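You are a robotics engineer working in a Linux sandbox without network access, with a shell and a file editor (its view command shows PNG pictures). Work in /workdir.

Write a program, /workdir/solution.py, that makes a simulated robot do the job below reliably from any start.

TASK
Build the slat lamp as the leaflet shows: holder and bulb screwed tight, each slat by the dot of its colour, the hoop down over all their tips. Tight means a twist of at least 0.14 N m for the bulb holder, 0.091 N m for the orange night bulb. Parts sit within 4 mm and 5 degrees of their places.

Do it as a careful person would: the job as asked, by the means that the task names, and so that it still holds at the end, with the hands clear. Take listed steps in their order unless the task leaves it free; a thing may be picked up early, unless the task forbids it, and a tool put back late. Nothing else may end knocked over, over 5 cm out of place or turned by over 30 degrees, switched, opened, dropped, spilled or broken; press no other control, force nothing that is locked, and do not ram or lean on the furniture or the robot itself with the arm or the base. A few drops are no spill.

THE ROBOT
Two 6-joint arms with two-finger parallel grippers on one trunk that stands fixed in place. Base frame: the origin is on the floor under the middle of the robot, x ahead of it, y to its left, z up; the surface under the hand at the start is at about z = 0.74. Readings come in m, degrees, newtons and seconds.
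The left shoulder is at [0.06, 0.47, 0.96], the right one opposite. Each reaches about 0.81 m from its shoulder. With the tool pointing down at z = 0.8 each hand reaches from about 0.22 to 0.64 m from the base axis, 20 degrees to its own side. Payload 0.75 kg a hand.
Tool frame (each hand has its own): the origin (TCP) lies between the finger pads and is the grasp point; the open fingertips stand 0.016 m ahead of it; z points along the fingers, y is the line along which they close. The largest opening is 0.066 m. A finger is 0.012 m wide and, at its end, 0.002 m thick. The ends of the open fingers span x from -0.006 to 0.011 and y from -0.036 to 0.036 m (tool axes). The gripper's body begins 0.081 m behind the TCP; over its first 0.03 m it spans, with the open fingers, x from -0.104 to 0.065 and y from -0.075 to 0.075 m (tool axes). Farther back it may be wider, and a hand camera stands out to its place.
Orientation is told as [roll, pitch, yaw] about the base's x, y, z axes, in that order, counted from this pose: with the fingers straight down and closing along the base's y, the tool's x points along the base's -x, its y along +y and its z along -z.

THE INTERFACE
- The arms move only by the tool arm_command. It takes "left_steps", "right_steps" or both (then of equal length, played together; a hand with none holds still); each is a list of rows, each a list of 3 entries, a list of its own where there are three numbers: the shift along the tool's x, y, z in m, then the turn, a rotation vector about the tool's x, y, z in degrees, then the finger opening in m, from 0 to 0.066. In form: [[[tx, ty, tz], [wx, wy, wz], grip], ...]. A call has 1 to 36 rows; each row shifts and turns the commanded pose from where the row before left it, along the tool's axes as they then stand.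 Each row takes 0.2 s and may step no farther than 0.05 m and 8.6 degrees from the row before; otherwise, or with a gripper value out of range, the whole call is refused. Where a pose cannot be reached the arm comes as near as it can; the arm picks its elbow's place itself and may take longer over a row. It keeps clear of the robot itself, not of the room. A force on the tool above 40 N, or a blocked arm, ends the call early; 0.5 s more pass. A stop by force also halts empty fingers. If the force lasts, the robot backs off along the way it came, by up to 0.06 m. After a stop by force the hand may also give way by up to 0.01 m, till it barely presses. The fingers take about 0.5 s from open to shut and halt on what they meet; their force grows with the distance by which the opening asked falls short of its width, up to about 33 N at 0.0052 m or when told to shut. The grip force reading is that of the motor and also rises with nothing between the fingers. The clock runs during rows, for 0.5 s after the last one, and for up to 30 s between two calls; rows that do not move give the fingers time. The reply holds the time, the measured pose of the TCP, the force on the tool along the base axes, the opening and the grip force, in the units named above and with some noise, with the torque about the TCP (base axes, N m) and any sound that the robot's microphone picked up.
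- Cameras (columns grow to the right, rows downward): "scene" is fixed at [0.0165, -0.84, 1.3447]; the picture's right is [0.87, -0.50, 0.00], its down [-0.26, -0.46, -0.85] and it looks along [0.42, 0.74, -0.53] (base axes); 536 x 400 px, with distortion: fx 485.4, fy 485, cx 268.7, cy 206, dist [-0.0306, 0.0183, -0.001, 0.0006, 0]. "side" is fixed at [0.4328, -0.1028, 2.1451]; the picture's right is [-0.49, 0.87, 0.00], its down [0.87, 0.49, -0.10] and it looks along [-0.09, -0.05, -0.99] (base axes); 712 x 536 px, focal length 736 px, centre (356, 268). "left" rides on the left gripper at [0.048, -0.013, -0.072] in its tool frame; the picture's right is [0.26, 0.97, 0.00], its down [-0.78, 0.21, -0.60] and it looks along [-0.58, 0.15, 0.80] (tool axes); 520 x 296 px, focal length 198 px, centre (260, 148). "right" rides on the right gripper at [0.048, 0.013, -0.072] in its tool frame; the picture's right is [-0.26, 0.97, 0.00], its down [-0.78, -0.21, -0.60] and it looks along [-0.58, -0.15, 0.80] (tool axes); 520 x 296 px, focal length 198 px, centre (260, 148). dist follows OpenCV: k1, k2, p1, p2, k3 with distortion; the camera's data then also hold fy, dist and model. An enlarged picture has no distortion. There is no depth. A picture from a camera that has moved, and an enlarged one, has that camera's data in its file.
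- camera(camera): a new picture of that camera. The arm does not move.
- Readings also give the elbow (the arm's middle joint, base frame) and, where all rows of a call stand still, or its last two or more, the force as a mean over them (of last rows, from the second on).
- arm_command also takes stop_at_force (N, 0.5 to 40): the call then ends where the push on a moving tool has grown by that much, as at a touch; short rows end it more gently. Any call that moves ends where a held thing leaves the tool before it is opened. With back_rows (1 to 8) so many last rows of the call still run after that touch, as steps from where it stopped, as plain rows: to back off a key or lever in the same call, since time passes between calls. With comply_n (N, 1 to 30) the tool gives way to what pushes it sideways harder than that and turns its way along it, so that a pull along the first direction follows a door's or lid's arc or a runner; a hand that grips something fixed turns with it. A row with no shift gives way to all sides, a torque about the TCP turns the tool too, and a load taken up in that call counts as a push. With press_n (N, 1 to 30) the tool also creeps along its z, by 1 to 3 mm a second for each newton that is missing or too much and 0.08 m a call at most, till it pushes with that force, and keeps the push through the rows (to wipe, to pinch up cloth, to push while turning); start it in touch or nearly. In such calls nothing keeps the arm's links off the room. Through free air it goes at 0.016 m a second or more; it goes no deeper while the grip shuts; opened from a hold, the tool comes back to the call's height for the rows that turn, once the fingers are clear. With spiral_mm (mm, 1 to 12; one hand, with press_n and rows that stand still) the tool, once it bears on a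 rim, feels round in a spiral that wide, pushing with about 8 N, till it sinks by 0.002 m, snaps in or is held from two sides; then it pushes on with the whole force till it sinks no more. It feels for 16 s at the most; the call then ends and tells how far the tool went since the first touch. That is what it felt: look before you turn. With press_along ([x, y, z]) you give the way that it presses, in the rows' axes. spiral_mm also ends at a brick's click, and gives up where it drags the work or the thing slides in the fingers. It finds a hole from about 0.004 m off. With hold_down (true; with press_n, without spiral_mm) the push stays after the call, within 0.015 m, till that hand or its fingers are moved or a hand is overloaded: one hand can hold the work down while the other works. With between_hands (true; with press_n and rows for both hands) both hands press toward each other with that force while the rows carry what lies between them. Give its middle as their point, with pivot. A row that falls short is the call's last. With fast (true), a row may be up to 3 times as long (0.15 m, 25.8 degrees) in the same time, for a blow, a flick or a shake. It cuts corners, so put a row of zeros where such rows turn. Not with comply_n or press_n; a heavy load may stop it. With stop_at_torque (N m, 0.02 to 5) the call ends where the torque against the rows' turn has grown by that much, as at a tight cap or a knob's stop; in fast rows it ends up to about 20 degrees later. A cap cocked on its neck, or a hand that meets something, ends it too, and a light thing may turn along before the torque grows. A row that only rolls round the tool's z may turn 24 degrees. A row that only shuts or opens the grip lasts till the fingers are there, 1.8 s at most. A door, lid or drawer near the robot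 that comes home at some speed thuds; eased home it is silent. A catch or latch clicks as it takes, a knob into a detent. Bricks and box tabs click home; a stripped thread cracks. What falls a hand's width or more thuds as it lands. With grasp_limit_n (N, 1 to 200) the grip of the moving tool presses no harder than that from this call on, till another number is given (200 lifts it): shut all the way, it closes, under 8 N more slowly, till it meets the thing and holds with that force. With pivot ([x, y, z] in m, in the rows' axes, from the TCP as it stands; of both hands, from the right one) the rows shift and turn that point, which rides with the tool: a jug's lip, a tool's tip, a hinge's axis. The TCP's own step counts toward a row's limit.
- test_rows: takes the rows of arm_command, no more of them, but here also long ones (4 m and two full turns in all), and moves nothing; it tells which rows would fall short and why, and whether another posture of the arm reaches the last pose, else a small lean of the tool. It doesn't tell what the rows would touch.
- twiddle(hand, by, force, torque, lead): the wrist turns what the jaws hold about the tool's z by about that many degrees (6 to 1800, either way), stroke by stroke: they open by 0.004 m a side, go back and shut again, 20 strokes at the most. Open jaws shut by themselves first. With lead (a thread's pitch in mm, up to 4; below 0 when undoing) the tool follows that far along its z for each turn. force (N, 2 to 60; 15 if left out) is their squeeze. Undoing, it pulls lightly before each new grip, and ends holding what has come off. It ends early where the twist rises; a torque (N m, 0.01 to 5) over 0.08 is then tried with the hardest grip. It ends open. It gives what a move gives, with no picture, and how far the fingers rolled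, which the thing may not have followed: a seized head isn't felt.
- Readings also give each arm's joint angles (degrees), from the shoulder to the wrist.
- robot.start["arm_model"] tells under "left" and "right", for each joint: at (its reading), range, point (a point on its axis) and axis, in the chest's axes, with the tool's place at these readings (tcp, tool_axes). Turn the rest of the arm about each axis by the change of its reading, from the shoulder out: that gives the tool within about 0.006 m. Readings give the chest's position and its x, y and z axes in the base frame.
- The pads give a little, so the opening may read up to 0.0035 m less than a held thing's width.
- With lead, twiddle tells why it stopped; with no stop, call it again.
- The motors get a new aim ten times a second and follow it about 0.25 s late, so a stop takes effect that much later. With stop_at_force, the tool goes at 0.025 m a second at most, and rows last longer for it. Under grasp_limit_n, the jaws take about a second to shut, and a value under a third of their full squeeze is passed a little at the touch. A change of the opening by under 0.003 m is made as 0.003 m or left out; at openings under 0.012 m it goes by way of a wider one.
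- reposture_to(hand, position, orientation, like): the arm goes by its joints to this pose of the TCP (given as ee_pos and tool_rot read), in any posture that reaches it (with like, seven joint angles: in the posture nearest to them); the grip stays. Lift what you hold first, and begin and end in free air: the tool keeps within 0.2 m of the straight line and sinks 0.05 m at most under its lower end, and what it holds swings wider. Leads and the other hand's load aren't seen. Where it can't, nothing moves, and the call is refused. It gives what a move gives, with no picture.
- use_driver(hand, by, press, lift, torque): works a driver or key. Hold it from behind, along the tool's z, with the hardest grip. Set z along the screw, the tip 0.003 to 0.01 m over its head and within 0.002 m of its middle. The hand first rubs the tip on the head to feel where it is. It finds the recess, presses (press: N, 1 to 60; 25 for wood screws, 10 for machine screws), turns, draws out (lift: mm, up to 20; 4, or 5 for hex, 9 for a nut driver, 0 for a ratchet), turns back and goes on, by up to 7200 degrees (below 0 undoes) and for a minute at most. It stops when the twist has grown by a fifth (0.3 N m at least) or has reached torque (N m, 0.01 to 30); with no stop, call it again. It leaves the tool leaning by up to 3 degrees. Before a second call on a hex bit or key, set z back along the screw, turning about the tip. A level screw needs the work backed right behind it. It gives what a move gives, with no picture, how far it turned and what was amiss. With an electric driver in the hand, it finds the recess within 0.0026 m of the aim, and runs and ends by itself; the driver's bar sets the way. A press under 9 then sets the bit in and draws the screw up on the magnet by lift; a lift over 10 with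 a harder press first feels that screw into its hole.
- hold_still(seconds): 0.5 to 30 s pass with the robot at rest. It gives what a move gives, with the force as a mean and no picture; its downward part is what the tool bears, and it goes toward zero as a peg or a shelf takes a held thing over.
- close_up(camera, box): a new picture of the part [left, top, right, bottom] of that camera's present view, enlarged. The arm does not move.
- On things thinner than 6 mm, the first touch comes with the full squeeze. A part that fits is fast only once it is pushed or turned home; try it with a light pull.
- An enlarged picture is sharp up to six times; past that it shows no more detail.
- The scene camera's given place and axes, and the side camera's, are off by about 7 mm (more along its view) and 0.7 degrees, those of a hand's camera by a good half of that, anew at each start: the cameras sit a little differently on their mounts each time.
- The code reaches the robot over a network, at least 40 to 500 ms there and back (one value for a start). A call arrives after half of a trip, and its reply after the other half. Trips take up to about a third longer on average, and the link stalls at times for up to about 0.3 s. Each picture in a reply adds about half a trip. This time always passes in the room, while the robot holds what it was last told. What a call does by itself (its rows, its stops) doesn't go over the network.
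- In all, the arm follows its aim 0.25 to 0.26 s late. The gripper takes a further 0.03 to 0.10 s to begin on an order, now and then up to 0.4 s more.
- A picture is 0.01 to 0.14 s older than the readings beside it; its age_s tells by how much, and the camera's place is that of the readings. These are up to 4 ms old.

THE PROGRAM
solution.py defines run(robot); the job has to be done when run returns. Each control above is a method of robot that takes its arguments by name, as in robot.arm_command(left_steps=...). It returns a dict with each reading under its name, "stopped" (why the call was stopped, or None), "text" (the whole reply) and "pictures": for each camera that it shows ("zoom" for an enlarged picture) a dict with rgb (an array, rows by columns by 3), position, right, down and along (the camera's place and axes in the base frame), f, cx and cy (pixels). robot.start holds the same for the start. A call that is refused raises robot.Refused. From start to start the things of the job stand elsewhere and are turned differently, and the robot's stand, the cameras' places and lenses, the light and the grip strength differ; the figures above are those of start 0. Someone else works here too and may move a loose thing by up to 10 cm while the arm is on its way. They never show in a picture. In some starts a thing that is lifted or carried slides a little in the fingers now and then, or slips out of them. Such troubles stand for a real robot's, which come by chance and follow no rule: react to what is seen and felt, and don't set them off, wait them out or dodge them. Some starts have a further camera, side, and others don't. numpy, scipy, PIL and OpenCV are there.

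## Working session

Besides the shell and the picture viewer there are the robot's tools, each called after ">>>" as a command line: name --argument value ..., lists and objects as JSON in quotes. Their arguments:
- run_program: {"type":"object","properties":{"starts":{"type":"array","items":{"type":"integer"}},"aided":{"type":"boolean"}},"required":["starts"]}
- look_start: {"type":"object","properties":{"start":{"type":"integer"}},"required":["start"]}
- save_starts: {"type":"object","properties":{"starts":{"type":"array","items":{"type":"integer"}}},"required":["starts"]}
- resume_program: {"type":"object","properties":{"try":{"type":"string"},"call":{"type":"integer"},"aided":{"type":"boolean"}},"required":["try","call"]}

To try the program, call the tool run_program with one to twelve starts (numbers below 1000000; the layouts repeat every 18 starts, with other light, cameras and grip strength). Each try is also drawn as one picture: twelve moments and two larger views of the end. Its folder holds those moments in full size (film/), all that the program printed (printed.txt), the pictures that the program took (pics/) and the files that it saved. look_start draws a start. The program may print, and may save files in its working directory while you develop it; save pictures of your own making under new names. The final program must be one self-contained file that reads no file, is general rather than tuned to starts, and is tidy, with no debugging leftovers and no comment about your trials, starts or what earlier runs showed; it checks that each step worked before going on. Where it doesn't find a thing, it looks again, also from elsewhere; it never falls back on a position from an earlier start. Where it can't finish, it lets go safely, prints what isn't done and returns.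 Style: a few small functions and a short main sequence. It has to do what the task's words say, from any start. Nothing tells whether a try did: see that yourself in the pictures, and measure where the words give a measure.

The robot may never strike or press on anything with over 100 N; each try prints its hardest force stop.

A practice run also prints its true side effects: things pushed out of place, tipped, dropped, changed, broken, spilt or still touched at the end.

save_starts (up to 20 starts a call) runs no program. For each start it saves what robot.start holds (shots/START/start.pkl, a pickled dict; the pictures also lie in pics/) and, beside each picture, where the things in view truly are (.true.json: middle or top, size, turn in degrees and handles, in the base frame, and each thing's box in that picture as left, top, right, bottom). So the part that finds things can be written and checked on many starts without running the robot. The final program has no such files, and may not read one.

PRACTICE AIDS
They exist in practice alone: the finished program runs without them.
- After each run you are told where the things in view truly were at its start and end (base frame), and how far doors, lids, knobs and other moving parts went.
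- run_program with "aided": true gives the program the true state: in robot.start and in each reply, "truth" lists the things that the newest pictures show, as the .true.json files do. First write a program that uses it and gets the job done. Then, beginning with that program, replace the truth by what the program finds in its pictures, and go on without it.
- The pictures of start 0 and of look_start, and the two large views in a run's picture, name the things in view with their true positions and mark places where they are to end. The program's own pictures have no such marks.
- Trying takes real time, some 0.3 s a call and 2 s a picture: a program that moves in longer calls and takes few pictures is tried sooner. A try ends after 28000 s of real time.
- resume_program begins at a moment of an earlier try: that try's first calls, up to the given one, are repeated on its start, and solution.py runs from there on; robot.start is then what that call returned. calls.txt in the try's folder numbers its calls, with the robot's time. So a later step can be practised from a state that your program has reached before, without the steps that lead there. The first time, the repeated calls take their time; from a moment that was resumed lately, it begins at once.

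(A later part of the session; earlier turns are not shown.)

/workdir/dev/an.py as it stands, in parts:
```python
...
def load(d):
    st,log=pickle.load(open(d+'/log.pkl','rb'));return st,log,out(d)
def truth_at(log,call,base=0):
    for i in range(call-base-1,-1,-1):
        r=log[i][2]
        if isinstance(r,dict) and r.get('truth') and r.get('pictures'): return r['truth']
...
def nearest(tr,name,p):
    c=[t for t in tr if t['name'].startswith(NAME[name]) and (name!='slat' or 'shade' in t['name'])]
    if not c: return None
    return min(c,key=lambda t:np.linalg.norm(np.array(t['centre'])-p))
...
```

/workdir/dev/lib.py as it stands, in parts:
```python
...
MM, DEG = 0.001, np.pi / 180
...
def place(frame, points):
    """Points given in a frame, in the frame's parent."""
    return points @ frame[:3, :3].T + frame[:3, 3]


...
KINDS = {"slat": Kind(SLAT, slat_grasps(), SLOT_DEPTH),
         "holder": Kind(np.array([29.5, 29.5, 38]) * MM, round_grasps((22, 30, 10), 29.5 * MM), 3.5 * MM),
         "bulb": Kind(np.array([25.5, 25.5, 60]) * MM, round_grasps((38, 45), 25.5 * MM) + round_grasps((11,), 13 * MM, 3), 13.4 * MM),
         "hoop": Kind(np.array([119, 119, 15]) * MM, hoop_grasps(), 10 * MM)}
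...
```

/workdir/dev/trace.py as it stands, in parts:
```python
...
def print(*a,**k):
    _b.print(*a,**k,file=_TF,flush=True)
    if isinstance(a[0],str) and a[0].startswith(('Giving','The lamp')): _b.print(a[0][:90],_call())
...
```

View /workdir/m.png

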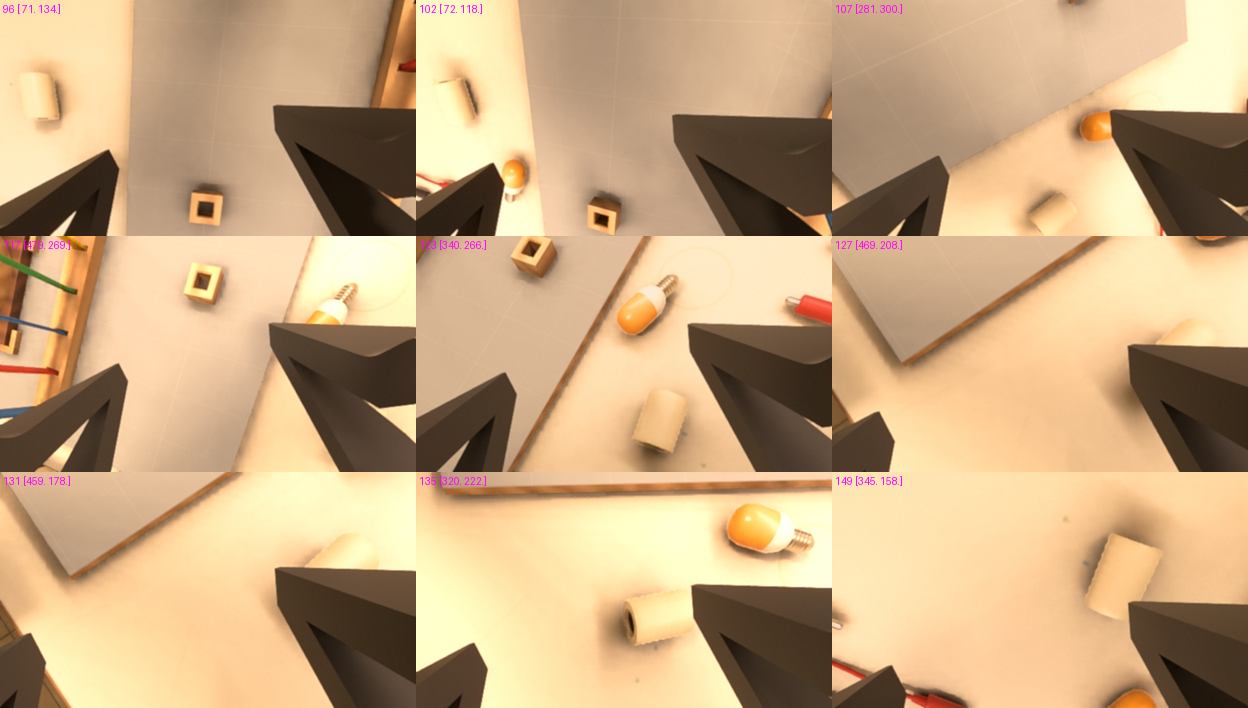

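```bash
cd /workdir/dev && cat > th.py <<'E'
from an import *
R=[]
for d in sorted(glob.glob('/workdir/runs/0[34]*_start2*')):
    try: st,log,O=load(d)
    except Exception as e: continue
    for i,o in enumerate(O):
        if o[0]!='fit' or len(o)<10: continue
        tr=truth_at(log,o[8]);size=KINDS[o[1]].size;m=place(o[4],Z*size/2);t=nearest(tr or [],o[1],m)
        e=np.linalg.norm(m-t['centre'])/MM if t else 999
        f=np.round(o[7][:3]/MM,1).tolist()
        k={(3,3,4):'exam',(3,3,2):'susp',(4,4,.5):'take',(1.5,1.5,.3):'take',(1,1,2):'check'}.get(tuple(f),'held')
        R.append((o[1],k,e<14,o[5],d[-12:-9]+d[-3:],i,round(e)))
pickle.dump(R,open('/tmp/th.pkl','wb'))
for n in KINDS:
  for k in ('susp','exam','take','check','held'):
    T=sorted(r[3:] for r in R if r[:3]==(n,k,True));F=sorted((r[3:] for r in R if r[:3]==(n,k,False)),reverse=True)
    if T or F: print(n,k,len(T),'true low',' '.join(f'{r[0]:.2f}({r[1]}#{r[2]})' for r in T[:4]),'| false',len(F),' '.join(f'{r[0]:.2f}({r[1]}#{r[2]},{r[3]})' for r in F[:4]))
E
python3 th.py
```

```text
slat susp 3 true low 0.44(038221#16) 0.74(039230#54) 0.75(039230#55) | false 7 0.85(039230#50,56) 0.85(039230#51,58) 0.82(037201#62,29) 0.79(039230#56,35)
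slat exam 54 true low 0.47(042273#80) 0.48(039230#58) 0.49(038221#17) 0.55(038221#18) | false 36 0.81(042279#27,18) 0.41(039230#53,58) 0.38(039230#52,56) 0.24(042273#47,23)
slat take 906 true low 0.73(042273#87) 0.79(040257#23) 0.81(039239#9) 0.81(042276#1) | false 105 0.92(042278#11,19) 0.92(037206#4,23) 0.92(042278#3,20) 0.92(042279#10,19)
slat check 291 true low 0.65(039234#41) 0.69(038229#25) 0.81(037205#88) 0.82(039241#36) | false 13 0.89(039231#55,14) 0.89(039231#40,15) 0.88(042279#35,15) 0.88(038220#41,17)
slat held 490 true low 0.00(042277#74) 0.01(042277#76) 0.02(042277#75) 0.02(042277#72) | false 31 0.88(042279#37,15) 0.88(042279#75,15) 0.87(037206#37,21) 0.87(039231#42,14)
holder susp 99 true low 0.44(042273#22) 0.48(042273#13) 0.48(042273#12) 0.53(039231#13) | false 32 0.82(042278#12,18) 0.82(042278#13,18) 0.76(042278#22,19) 0.75(042278#23,19)
holder exam 70 true low 0.19(041269#15) 0.39(041269#14) 0.39(039240#22) 0.41(041262#16) | false 32 0.68(042278#14,17) 0.67(041261#14,17) 0.66(042278#24,19) 0.66(042279#14,17)
holder take 53 true low 0.38(041262#23) 0.40(041262#30) 0.43(041262#25) 0.50(037208#19) | false 10 0.74(042278#20,17) 0.72(042278#25,19) 0.62(041261#23,17) 0.61(037207#20,17)
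holder check 10 true low 0.28(037210#27) 0.33(037208#21) 0.36(037211#26) 0.37(037203#22) | false 2 0.58(037207#22,14) 0.37(037206#24,22)
holder held 50 true low 0.32(037211#21) 0.33(037211#22) 0.35(037211#24) 0.35(037211#23) | false 5 0.72(041267#28,15) 0.69(037207#21,14) 0.69(042279#21,15) 0.68(042278#26,21)
bulb susp 90 true low 0.57(039241#18) 0.59(037202#16) 0.60(041262#19) 0.62(041262#18) | false 57 0.74(042278#15,16) 0.74(039240#15,14) 0.73(037206#17,16) 0.73(042278#16,16)
bulb exam 57 true low 0.49(042281#26) 0.57(039240#25) 0.60(039235#33) 0.60(041262#20) | false 15 0.72(042279#17,20) 0.72(037206#19,15) 0.71(037207#17,20) 0.71(040258#17,15)
bulb take 57 true low 0.45(037211#31) 0.46(037210#32) 0.51(039239#25) 0.51(037210#51) | false 23 0.73(042278#33,17) 0.73(037207#32,15) 0.66(037207#61,14) 0.65(037207#26,15)
bulb check 32 true low 0.37(037209#32) 0.48(037210#34) 0.49(037210#50) 0.50(037210#42) | false 16 0.72(037207#51,16) 0.72(037207#57,16) 0.72(037207#48,16) 0.72(037207#39,15)
bulb held 105 true low 0.09(037211#49) 0.14(037211#45) 0.19(037211#50) 0.26(037200#45) | false 20 0.81(037207#47,15) 0.80(037207#62,15) 0.80(037207#44,15) 0.80(037207#41,16)
hoop susp 41 true low 0.71(039238#18) 0.71(042275#76) 0.72(039233#18) 0.72(042272#18) | false 11 0.84(039230#18,16) 0.82(041266#17,18) 0.81(037207#18,15) 0.80(041261#19,15)
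hoop exam 56 true low 0.74(039234#68) 0.74(041263#19) 0.74(037200#19) 0.74(042275#80) | false 15 0.81(039230#19,17) 0.79(042279#19,15) 0.79(041267#19,21) 0.79(041266#18,18)
hoop take 21 true low 0.68(042279#93) 0.70(039235#74) 0.71(039235#72) 0.72(039238#68) | false 3 0.80(042279#86,14) 0.76(039231#66,20) 0.72(042279#90,16)
hoop check 1 true low 0.81(037205#91) | false 0 
hoop held 18 true low 0.67(039239#69) 0.70(039238#67) 0.70(042273#95) 0.71(039234#70) | false 1 0.81(042279#91,14)
```

```bash
cd /workdir && cat mk.sh && wc -l src/*.py && cat src/10_head.py src/20_arm.py src/25_room.py
```

```text
#!/bin/sh
# usage: mk.sh [test files]  -> development build; mk.sh final -> plain build
cd /workdir
if [ "$1" = final ]; then cat src/*.py > solution.py; else cat src/*.py dev/trace.py "$@" dev/rec.py > solution.py; fi
(cat src/*.py; echo "run=globals().get('run')"; cat dev/rec.py) > dev/lib.py
python3 -m py_compile solution.py
  196 src/10_head.py
  184 src/20_arm.py
  134 src/25_room.py
   77 src/30_lamp.py
  182 src/40_sight.py
  152 src/50_moves.py
  152 src/60_look.py
  215 src/65_find.py
  152 src/70_handle.py
  172 src/80_build.py
 1616 total
"""Builds the slat lamp: holder, bulb, twelve slats and the hoop, in the leaflet's order.

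The arms' readings are some degrees off, so each arm first calibrates itself on the dots of the
lamp's base. After that every part is measured in the hand cameras before it is taken, while it is
held and once it is placed. Lengths are in metres, angles in radians, places in the base frame.
"""
import itertools
from collections import namedtuple
from contextlib import suppress
from functools import cached_property

import cv2
import numpy as np
from scipy.ndimage import gaussian_filter, label
from scipy.optimize import least_squares, linear_sum_assignment
from scipy.sparse.csgraph import dijkstra
from scipy.spatial.distance import cdist
from scipy.spatial.transform import Rotation
from scipy.special import softmax

MM, DEG = 0.001, np.pi / 180
X, Y, Z = np.eye(3)

# The kit.
TABLE_Z, MAT_Z, RACK_Z, DISC_Z = 0.740, 0.751, 0.766, 0.781
DOT_RING, DOT_RADIUS, SLOT_RING = 57 * MM, 4.3 * MM, 48 * MM
SLOT_ANGLES, SLOT_DEPTH = np.arange(12) * 30 * DEG, 16 * MM
SLOT_ORDER = (0, 1, 11, 2, 3, 4, 8, 9, 10, 5, 6, 7)  # as in the leaflet: far, left, right, near
SLAT, FOOT = np.array([18, 3, 125]) * MM, np.array([[-9, 0, 0], [9, 0, 0]]) * MM
HOOP_HEIGHT = 99 * MM
# Heights over the disc at the thread's start and end, the turn between them, the twist asked and the squeeze for it.
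Thread = namedtuple("Thread", "start seat angle twist squeeze")
THREADS = {"holder": Thread(6.5 * MM, 0, 1080 * DEG, 0.14, 20), "bulb": Thread(24.6 * MM, 21 * MM, 550 * DEG, 0.091, 14)}
SLAT_COLOURS = ("red", "yellow", "green", "blue")
HUES = {"red": (1, 0.5), "yellow": (0.3, 2.2), "green": (-0.55, 0.85), "blue": (-0.35, -0.2),  # as hue() gives them
        "cream": (0.07, 0.22), "orange": (0.36, 0.9), "brown": (0.35, 0.33)}

# The arms.
UPPER_ARM, FOREARM, HAND, REACH = 0.30594, 0.3, 0.1997, 0.602
JOINT_LOW = np.array([-170, -178, 0, -170, 12, -171]) * DEG
JOINT_HIGH = np.array([170, -12, 143, 170, 122, 171]) * DEG
FRICTION = np.array([0.13, 0.42, 0.2, 0.07, 0.14, 0.07]) * DEG  # how far each joint trails its command
WIDE, LIFT = 66 * MM, 28 * MM
CLEAR = 0.42  # how clearly a part has to show
PATCH = 0.14  # how far round its middle a picture of the table is searched


class Trouble(Exception):
    """A step that did not work."""


class NoWay(Trouble):
    """A place that an arm cannot get to."""


class DeadEnd(Exception):
    """A step that is not worth another try."""


# ---------------------------------------------------------------- geometry

def unit(v):
    return v / np.linalg.norm(v, axis=-1, keepdims=True)


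def turn(rotvec):
    return Rotation.from_rotvec(rotvec).as_matrix()


def rotvec(matrix):
    return Rotation.from_matrix(matrix).as_rotvec()


def about(axis, angle):
    """Rotation matrices about the x, y or z axis (0, 1, 2), for one angle or an array of them."""
    i, j = (axis + 1) % 3, (axis + 2) % 3
    m = np.zeros(np.shape(angle) + (3, 3))
    m[..., axis, axis] = 1
    m[..., i, i] = m[..., j, j] = np.cos(angle)
    m[..., j, i] = np.sin(angle)
    m[..., i, j] = -m[..., j, i]
    return m


def heading(angle):
    return np.stack([np.cos(angle), np.sin(angle), np.zeros_like(angle)], -1)


def pose(position=(0, 0, 0), axes=np.eye(3)):
    position = np.asarray(position, float)
    m = np.zeros(np.broadcast_shapes(position.shape[:-1], axes.shape[:-2]) + (4, 4))
    m[..., :3, :3], m[..., :3, 3], m[..., 3, 3] = axes, position, 1
    return m


def place(frame, points):
    """Points given in a frame, in the frame's parent."""
    return points @ frame[:3, :3].T + frame[:3, 3]


def shifted(frame, shift):
    return pose(shift) @ frame


def nudged(frame, change):
    """The frame after a shift and a turn (six numbers) along and about its own axes."""
    return frame @ pose(change[:3], turn(change[3:6]))


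def sizes(*six):
    """Three shifts in mm and three turns in degrees."""
    return np.array(six) * np.repeat([MM, DEG], 3)


def pointing(direction):
    """Axes with z along a direction that is not plumb, and x as far up as it can be."""
    z = unit(direction)
    y = unit(np.cross(z, Z))
    return np.stack([np.cross(y, z), y, z], -1)


def downward(yaw, lean=0.0, roll=0.0):
    """Axes of a tool that points down, turned by yaw, then tipped about its own y and x."""
    return about(2, yaw) @ np.diag([-1.0, 1, -1]) @ about(1, lean) @ about(0, roll)


inverse = np.linalg.inv
WRIST_TO_TOOL = np.array([[0, 0, 1.0], [0, 1, 0], [-1, 0, 0]])


def links(shoulder, q):
    """Elbow, wrist and tool frame at the joint angles q, given the frame in which the shoulder is fixed."""
    upper = shoulder[:3, :3] @ about(2, q[..., 0]) @ about(1, q[..., 1])
    fore = upper @ about(1, q[..., 2])
    axes = fore @ about(0, q[..., 3]) @ about(1, q[..., 4]) @ about(0, q[..., 5]) @ WRIST_TO_TOOL
    elbow = shoulder[:3, 3] + UPPER_ARM * upper[..., 0]
    wrist = elbow + FOREARM * fore[..., 0]
    return elbow, wrist, pose(wrist + HAND * axes[..., 2], axes)


def joint_angles(shoulder, tool):
    """Joint angles, elbow up, for a tool frame; the arm is straight where it is out of reach."""
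    tool = inverse(shoulder) @ tool
    w = tool[..., :3, 3] - HAND * tool[..., :3, 2]
    span = np.linalg.norm(w, axis=-1)
    bend = np.arccos(np.clip((span ** 2 - UPPER_ARM ** 2 - FOREARM ** 2) / (2 * UPPER_ARM * FOREARM), -1, 1))
    waist = np.arctan2(w[..., 1], w[..., 0])
    lift = -np.arcsin(w[..., 2] / span) - np.arctan2(FOREARM * np.sin(bend), UPPER_ARM + FOREARM * np.cos(bend))
    m = np.swapaxes(about(2, waist) @ about(1, lift + bend), -1, -2) @ tool[..., :3, :3] @ WRIST_TO_TOOL.T
    return np.stack([waist, lift, bend, np.arctan2(m[..., 1, 0], -m[..., 2, 0]),
                     np.arccos(np.clip(m[..., 0, 0], -1, 1)), np.arctan2(m[..., 0, 1], m[..., 0, 2])], -1)


def camera_frame(picture):
    axes = np.array([picture["right"], picture["down"], picture["along"]]).T
    return pose(picture["position"], turn(rotvec(axes)))


class View:
    """A picture together with the true frame of its camera."""

    def __init__(self, picture, frame, joints=None):
        self.rgb = np.asarray(picture["rgb"])
        self.smooth = cv2.GaussianBlur(self.rgb, (0, 0), 0.8)
        self.hiding, self.floor = np.zeros((0, 4)), 0  # balls that may hide things in it, and a level that does
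        self.focal, self.centre = picture["f"], np.array([picture["cx"], picture["cy"]])
        self.frame, self.joints = frame, joints

    def pixels(self, points, frame=None):
        frame = self.frame if frame is None else frame
        local = (points - frame[:3, 3]) @ frame[:3, :3]
        return local[..., :2] / np.maximum(local[..., 2:], 1e-3) * self.focal + self.centre

    def shows(self, pixels, margin=1):
        return np.all((pixels > margin) & (pixels < np.array(self.rgb.shape[1::-1]) - margin), -1)

    def sees(self, points, margin=1):
        return self.shows(self.pixels(points), margin) & (points[:, 2] > self.floor) & in_sight(self.frame[:3, 3], points, self.hiding)

    def colours(self, pixels, image=None):
        """Colours at a two-dimensional array of pixels."""
        image = self.rgb if image is None else image
        u = np.clip(pixels - 0.5, -9, 9999).astype(np.float32)
        return cv2.remap(image, u, None, cv2.INTER_LINEAR, borderMode=cv2.BORDER_REPLICATE).astype(np.float32)

    def from_above(self, middle, half, step):
        """The level square round a point as seen from straight above: columns along x, rows along y."""
        return self.colours(self.pixels(level_grid(middle, half, step)))


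def level_grid(middle, half, step):
    count = int(round(half / step))
    line = np.arange(-count, count + 1) * step
    return middle + line[None, :, None] * X + line[:, None, None] * Y


# ---------------------------------------------------------------- the arms

class Arm:
    """One arm with its hand camera. Its poses are true ones: the readings corrected by calibration."""

    # How large the errors may be: joint offsets, shift and turn of the shoulder, shift and turn of the camera.
    ERROR_SIZE = np.r_[np.array([1, 0.6, 0.5, 2.5, 2.5, 4]) * DEG, sizes(8, 8, 8, 0.6, 0.6, 0.6), sizes(4, 4, 4, 0.4, 0.4, 0.4)]

    def __init__(self, robot, side):
        self.robot, self.side, self.reply = robot, side, robot.start
        self.read_shoulder = pose(np.add(robot.start["chest position"], robot.start["arm_model"][side]["point"][1]))
        self.command = self.read_pose()
        self.read_mount = inverse(self.command) @ camera_frame(robot.start["pictures"][side])
        self.size = np.array(robot.start["pictures"][side]["rgb"].shape[1::-1])
        self.lens = View(robot.start["pictures"][side], None)
        self.errors, self.sightings, self.gain = np.zeros(18), [], 1
        self.goal, self.slack, self.sag = self.joints(), np.zeros(6), np.zeros(6)
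        self.opening, self.load, self.hold, self.parked = WIDE, None, None, False

    def read(self, name):
        return np.array(self.reply[f"{self.side}_{name}"], float)

    def read_pose(self):
        axes = Rotation.from_euler("xyz", self.read("tool_rot"), degrees=True).as_matrix()
        return pose(self.read("ee_pos"), axes @ downward(0.0))

    def joints(self):
        return joint_angles(self.read_shoulder, self.read_pose())

    @property
    def shoulder(self):
        return nudged(self.read_shoulder, self.errors[6:12])

    @property
    def mount(self):
        return nudged(self.read_mount, self.errors[12:])

    def tool(self, q=None):
        return links(self.shoulder, (self.joints() if q is None else q) + self.errors[:6])[2]

    def solve(self, tool):
        return joint_angles(self.shoulder, tool) - self.errors[:6]

    def reaches(self, tool, reach=REACH):
        q = self.solve(tool)
        span = np.linalg.norm(tool[..., :3, 3] - HAND * tool[..., :3, 2] - self.shoulder[:3, 3], axis=-1)
        return (span < reach) & np.all((q > JOINT_LOW) & (q < JOINT_HIGH), -1)

    def balls(self):
        """Balls that fill the hand and what it holds, in the tool's frame."""
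        if self.load is None:
            return hand_balls(self.opening)
        return np.r_[hand_balls(self.read("width")), place_balls(self.hold, self.load.balls)]

    def body(self):
        """Boxes round upper arm, forearm, hand and fingers."""
        elbow, wrist, tool = links(self.shoulder, self.joints() + self.errors[:6])
        return [beam(self.shoulder[:3, 3], elbow, 0.09), beam(elbow, wrist, 0.08),
                Thing("hand", tool @ pose([-0.022, 0, -0.24]), (0.19, 0.165, 0.176)),
                Thing("fingers", tool @ pose([0, 0, -0.064]), (0.06, self.opening + 0.054, 0.08))]

    def send(self, commands, **options):
        """Plays commanded tool frames, one a row."""
        for first in range(0, len(commands), 36):
            frames = np.array([self.command, *commands[first:first + 36]])
            rows = [[step[:3, 3].tolist(), (rotvec(step[:3, :3]) / DEG).tolist(), float(self.opening)]
                    for step in inverse(frames[:-1]) @ frames[1:]]
            try:
                self.reply = self.robot.arm_command(**{f"{self.side}_steps": rows}, **options)
            except self.robot.Refused as refusal:
                self.goal = self.joints()
                raise Trouble(f"the {self.side} arm refuses to move: {refusal}") from refusal
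            self.command = frames[-1]
            mishap = self.reply["stopped"] or "out of reach" in self.reply["text"] and "fell short"
            if mishap:
                self.command, self.goal = self.read_pose(), self.joints()
            if self.load is not None:
                self.load.frame = self.tool() @ self.hold
                if self.read("width") < MM:
                    self.load, self.goal, mishap = None, self.joints(), "lost what it held"
            if mishap:
                raise Trouble(f"the {self.side} arm {mishap}")

    def friction(self, q):
        """How far each joint trails; shoulder and elbow trail more the more they have to bear."""
        return FRICTION + np.array([0, 1.55 * np.linalg.norm(links(np.eye(4), q)[1][:2]), 0.19 * np.sin(q[2]), 0, 0, 0]) * DEG

    def follow(self, path, rest=1):
        """Runs through joint angles, one set a row, leading each joint by what friction and sag hold back."""
        commands, self.parked = [], False
        for q in list(path) + [path[-1]] * rest:
            change = q - self.goal
            self.slack = np.where(abs(change) > 0.01 * DEG, np.sign(change) * self.friction(q), self.slack)
            commands.append(links(self.read_shoulder, q + self.slack - self.sag)[2])
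            self.goal = q
        self.send(commands)

    def settle(self):
        """Learns the sag from where the joints have come to rest in free air."""
        self.sag, self.goal = self.sag + self.joints() - self.goal, self.joints()

    def swing(self, end):
        """Moves to a set of joint angles, easing in and out."""
        tools = self.tool(np.linspace(self.goal, end, 9))
        steps = inverse(tools[:-1]) @ tools[1:]
        rows = 8 * max(np.linalg.norm(steps[:, :3, 3], axis=1).max() / 0.022,
                       np.linalg.norm(rotvec(steps[:, :3, :3]), axis=1).max() / (4.8 * DEG))
        ease = (1 - np.cos(np.linspace(0, np.pi, int(rows) + 4)[1:])) / 2
        self.follow(self.goal + ease[:, None] * (end - self.goal))
        self.settle()

    def slide(self, target, step=5 * MM):
        """Moves the tool in a straight line."""
        start = self.tool(self.goal)
        shift, spin = target[:3, 3] - start[:3, 3], rotvec(target[:3, :3] @ start[:3, :3].T)
        rows = int(max(np.linalg.norm(shift) / step, np.linalg.norm(spin) / (3 * DEG))) + 1
        part = np.linspace(0, 1, rows + 1)[1:, None]
        self.follow(self.solve(pose(start[:3, 3] + part * shift, turn(part * spin) @ start[:3, :3])))

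    def rise(self, height=LIFT, away=Z):
        tools = shifted(self.tool(), np.linspace(0, height, 8)[:, None] * away)
        self.slide(tools[np.flatnonzero(self.reaches(tools)).max(initial=0)])
        self.settle()

    def steer(self, target, hold=np.eye(4), free=True):
        """A fine step of the tool, or of a frame that it holds, toward a target. Tells how far off it is then.

        The arm follows small turns only in jumps, so the step is a pure shift: the best of many that are tried
        on a model of the joints' friction.
        """
        if free:
            self.settle()
        random, play = np.random.default_rng(0), self.friction(self.goal)
        shift = (target - self.tool(self.goal) @ hold)[:3, 3]
        for spread in (4 * MM, 1.5 * MM, 0.4 * MM):
            shifts = shift + random.normal(0, spread, (1500, 3))
            changes = joint_angles(self.read_shoulder, shifted(self.command, shifts)) - joint_angles(self.read_shoulder, self.command)
            taken_up = np.clip(self.slack + 0.9 * changes, -play, play) - self.slack
            misses = (self.tool(self.goal + changes - taken_up) @ hold - target)[:, :3, 3]
            best = np.linalg.norm(np.c_[misses / MM * [3, 3, 1], taken_up / (0.3 * DEG)], axis=1).argmin()
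            shift = shifts[best]
        self.goal, self.slack = self.goal + changes[best] - taken_up[best], self.slack + taken_up[best]
        self.send(shifted(self.command, np.outer((0.5, 1, 1), shift)), comply_n=30)
        return (self.tool() @ hold - target)[:3, 3]

    def grip(self, opening, **options):
        self.opening = opening
        self.send([self.command] * 3, **options)
        return self.read("width")

    def look(self, points=None):
        """A new picture, enlarged round the given points if there are any."""
        if points is None:
            reply = self.robot.camera(camera=self.side)
        else:
            pixels = np.clip(self.lens.pixels(points, self.tool() @ self.mount), 0, self.size)
            low, high = pixels.min(0), pixels.max(0)
            size = self.size * np.clip(((high - low) / self.size).max(), 1 / 6, 1)
            corner = np.clip((low + high - size) / 2, 0, self.size - size)
            reply = self.robot.close_up(camera=self.side, box=np.r_[corner, corner + size].round().astype(int).tolist())
        picture, = reply["pictures"].values()
        q = joint_angles(self.read_shoulder, camera_frame(picture) @ inverse(self.read_mount))
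        return View({**picture, "rgb": cv2.convertScaleAbs(picture["rgb"], alpha=self.gain)}, self.tool(q) @ self.mount, q)

    def calibrate(self, lamp, loose):
        """Fits the arm's errors to all that it has seen of the lamp's dots; if loose, the lamp's frame too."""
        def misfit(scaled):
            self.errors = scaled[:18] * self.ERROR_SIZE
            dots = dots_of(nudged(lamp, scaled[18:] * freedom))
            cameras = self.tool(np.array([view.joints for view, _, _ in self.sightings])) @ self.mount
            off = [(view.pixels(dots[numbers], camera) - pixels).ravel() / view.focal * 1000
                   for camera, (view, numbers, pixels) in zip(cameras, self.sightings)]
            return np.concatenate(off + [scaled])

        freedom = sizes(100, 100, 0, 0, 0, 10) * loose
        best = np.r_[self.errors / self.ERROR_SIZE, np.zeros(6)]
        for loss in ("linear", "soft_l1"):
            best = least_squares(misfit, best, loss=loss).x
        misfit(best)
        for view, _, _ in self.sightings:
            view.frame = self.tool(view.joints) @ self.mount
        return nudged(lamp, best[18:] * freedom)


# ---------------------------------------------------------------- keeping clear of things

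class Thing:
    """Something that takes up room: a box of this size that stands on the origin of its frame."""

    def __init__(self, name, frame, size, colour=None):
        self.name, self.frame, self.size, self.colour = name, frame, np.array(size, float), colour
        self.on_lamp = self.in_doubt = False
        self.move, self.tries = None, 0  # the move that it is on, and how often that has been tried

    def distances(self, points):
        outside = abs((points - self.middle) @ self.frame[:3, :3]) - self.size / 2
        return np.linalg.norm(np.maximum(outside, 0), axis=-1) + np.minimum(outside.max(-1), 0)

    @property
    def middle(self):
        return place(self.frame, Z * self.size / 2)

    @property
    def upright(self):
        return self.frame[2, 2] > 0.95

    @property
    def corners(self):
        return place(self.frame, np.array(list(itertools.product((-0.5, 0.5), (-0.5, 0.5), (0, 1)))) * self.size)

    @cached_property
    def balls(self):
        """Balls that fill it, as rows of x, y, z and radius in its own frame."""
        radius = max(self.size.min() / 2, 3 * MM)
        room = np.maximum(self.size / 2 - radius, 0)
        centres = itertools.product(*(np.linspace(-r, r, int(np.ceil(r / radius)) + 1) for r in room))
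        return np.array([(x, y, z + self.size[2] / 2, radius) for x, y, z in centres])


CLUTTER = Thing("whatever else lies about", pose([0.6, 0, TABLE_Z - 0.2]), (2, 3, 0.28))


def place_balls(frame, balls):
    return np.c_[place(frame, balls[:, :3]), balls[:, 3]]


def beam(start, end, width):
    return Thing("arm", pose(start, pointing(end - start)), (width, width, np.linalg.norm(end - start)))


def hand_balls(opening):
    """Balls that fill a gripper, as rows of x, y, z and radius in the tool's frame."""
    balls = [(0, y, -88, 24) for y in range(-60, 61, 20)] + [(x, 0, -118, 29) for x in (-88, -62, -36)]
    balls += [(53, y, -84, 17) for y in (-24, -8, 8, 24)] + [(36, 0, -108, 24), (0, 0, -125, 36)]
    balls += [(0, 0, z, 45) for z in (-165, -200)]
    for z, side in itertools.product((15, 11, 6, 0, -7, -15, -25, -37, -50, -64), (-1, 1)):
        half_width, outer, radius = (np.interp(z, (-55, -15, 16), along) for along in ((28, 16, 6), (27, 14, 2), (10, 6, 1)))
        balls += [(2 + x * (half_width - radius), side * (opening / MM / 2 + outer - radius), z, radius) for x in (-1, 0, 1)]
    return np.array(balls) * MM


def gaps(arm, q, things, balls):
    """How far the arm, with these balls at its tool, is from the nearest thing at each set of joint angles."""
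    elbow, wrist, tool = links(arm.shoulder, q + arm.errors[:6])
    forearm = wrist[:, None] + np.linspace(0.15, 1, 6)[:, None] * (elbow - wrist)[:, None]
    centres = np.concatenate([balls[:, :3] @ np.swapaxes(tool[:, :3, :3], 1, 2) + tool[:, None, :3, 3], forearm], 1)
    radii = np.broadcast_to(np.r_[balls[:, 3], [0.04] * 6], centres.shape[:2])
    result = np.full(radii.shape, 0.05)
    for thing in things:
        extent = abs(thing.frame[:3, :3]) @ thing.size / 2
        near = (abs(centres - thing.middle) - extent).max(-1) < radii + 0.05
        result[near] = np.minimum(result[near], thing.distances(centres[near]) - radii[near])
    return result.min(1, initial=0.05)


def waypoints(arm, start, end, count):
    """Joint angles at random round the way between two sets of them, most of them higher up."""
    random = np.random.default_rng(count)
    ends = arm.tool(np.array([start, end]))[random.integers(2, size=count)]
    shifts = random.normal(0, 0.03, (count, 3)) + random.uniform(0, 0.16, (count, 1)) * Z
    lifted = shifted(ends, shifts)
    between = start + random.uniform(-0.2, 1.2, (count, 1)).clip(0, 1) * (end - start)
    between += random.normal(0, np.array([5, 6, 14, 8, 12, 10]) * DEG, (count, 6))
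    between[:, 1] -= random.uniform(0, 25 * DEG, count)
    between = between.clip(JOINT_LOW + DEG, JOINT_HIGH - DEG)
    return np.r_[arm.solve(lifted[arm.reaches(lifted)]), between[arm.reaches(arm.tool(between))]]


def find_route(arm, end, things, balls):
    """Corners of a way to the joint angles end that keeps clear of the things."""
    ends = np.array([arm.goal, end])
    end_gaps, end_heights = gaps(arm, ends, things, balls), gaps(arm, ends, [CLUTTER], balls)
    end_places = arm.tool(ends)[:, :3, 3]

    def clear(q, margin):
        away = np.linalg.norm(arm.tool(q)[:, None, :3, 3] - end_places, axis=2)
        return ((gaps(arm, q, things, balls) > np.minimum(margin, (end_gaps - 1.5 * MM + 0.2 * away).min(1)))
                & (gaps(arm, q, [CLUTTER], balls) > np.minimum(0, (end_heights - 10 * MM + 0.3 * away).min(1))))

    for margin, count in ((22 * MM, 60), (16 * MM, 120), (11 * MM, 250)):
        nodes = waypoints(arm, *ends, count)
        nodes = np.r_[ends, nodes[clear(nodes, margin)]]
        lengths = np.linalg.norm((nodes[:, None] - nodes) * [0.55, 0.55, 0.4, 0.25, 0.3, 0.15], axis=2)
        costs, proven = lengths + 0.08, set()
        for _ in range(4 * count):
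            total, before = dijkstra(costs, indices=0, return_predecessors=True)
            if np.isinf(total[1]):
                break
            chain = [1]
            while chain[0]:
                chain.insert(0, before[chain[0]])
            for a, b in set(zip(chain, chain[1:])) - proven:
                if not clear(np.linspace(nodes[a], nodes[b], int(lengths[a, b] / (8 * MM)) + 3), margin).all():
                    costs[a, b] = costs[b, a] = 0
                    break
                proven.add((a, b))
            else:
                return nodes[chain[1:]]
    raise NoWay(f"there is no free way for the {arm.side} arm")


def fixtures(board):
    """What stands still round the lamp's base: table, mat, the robot's plate, racks, stand and leaflet."""
    def block(name, x, y, z, size, tip=0.0):
        return Thing(name, board @ pose([x, y, z - DISC_Z], about(1, tip)), size)

    return [Thing("table", pose([0.6, 0, TABLE_Z - 0.2]), (2, 3, 0.2)),
            Thing("robot's plate", pose([-0.1, 0, TABLE_Z]), (0.62, 1.3, 0.1)),
            *(Thing("shoulder", pose([0.06, y, TABLE_Z]), (0.14, 0.14, 0.26)) for y in (-0.47, 0.47)),
            block("mat", -0.015, 0, TABLE_Z, (0.32, 0.76, MAT_Z - TABLE_Z)),
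            block("plate", 0, 0, MAT_Z, (0.15, 0.15, 0.02)),
            block("disc", 0, 0, MAT_Z, (0.125, 0.125, DISC_Z - MAT_Z)),
            block("rack", -0.012, 0.155, MAT_Z, (0.28, 0.032, RACK_Z - MAT_Z)),
            block("rack", -0.012, -0.155, MAT_Z, (0.28, 0.032, RACK_Z - MAT_Z)),
            block("stand", 0.0495, -0.3, MAT_Z, (0.028, 0.028, RACK_Z - MAT_Z)),
            block("leaflet", 0.208, 0, TABLE_Z - 0.023, (0.1, 0.45, 0.31), 27 * DEG)]
```

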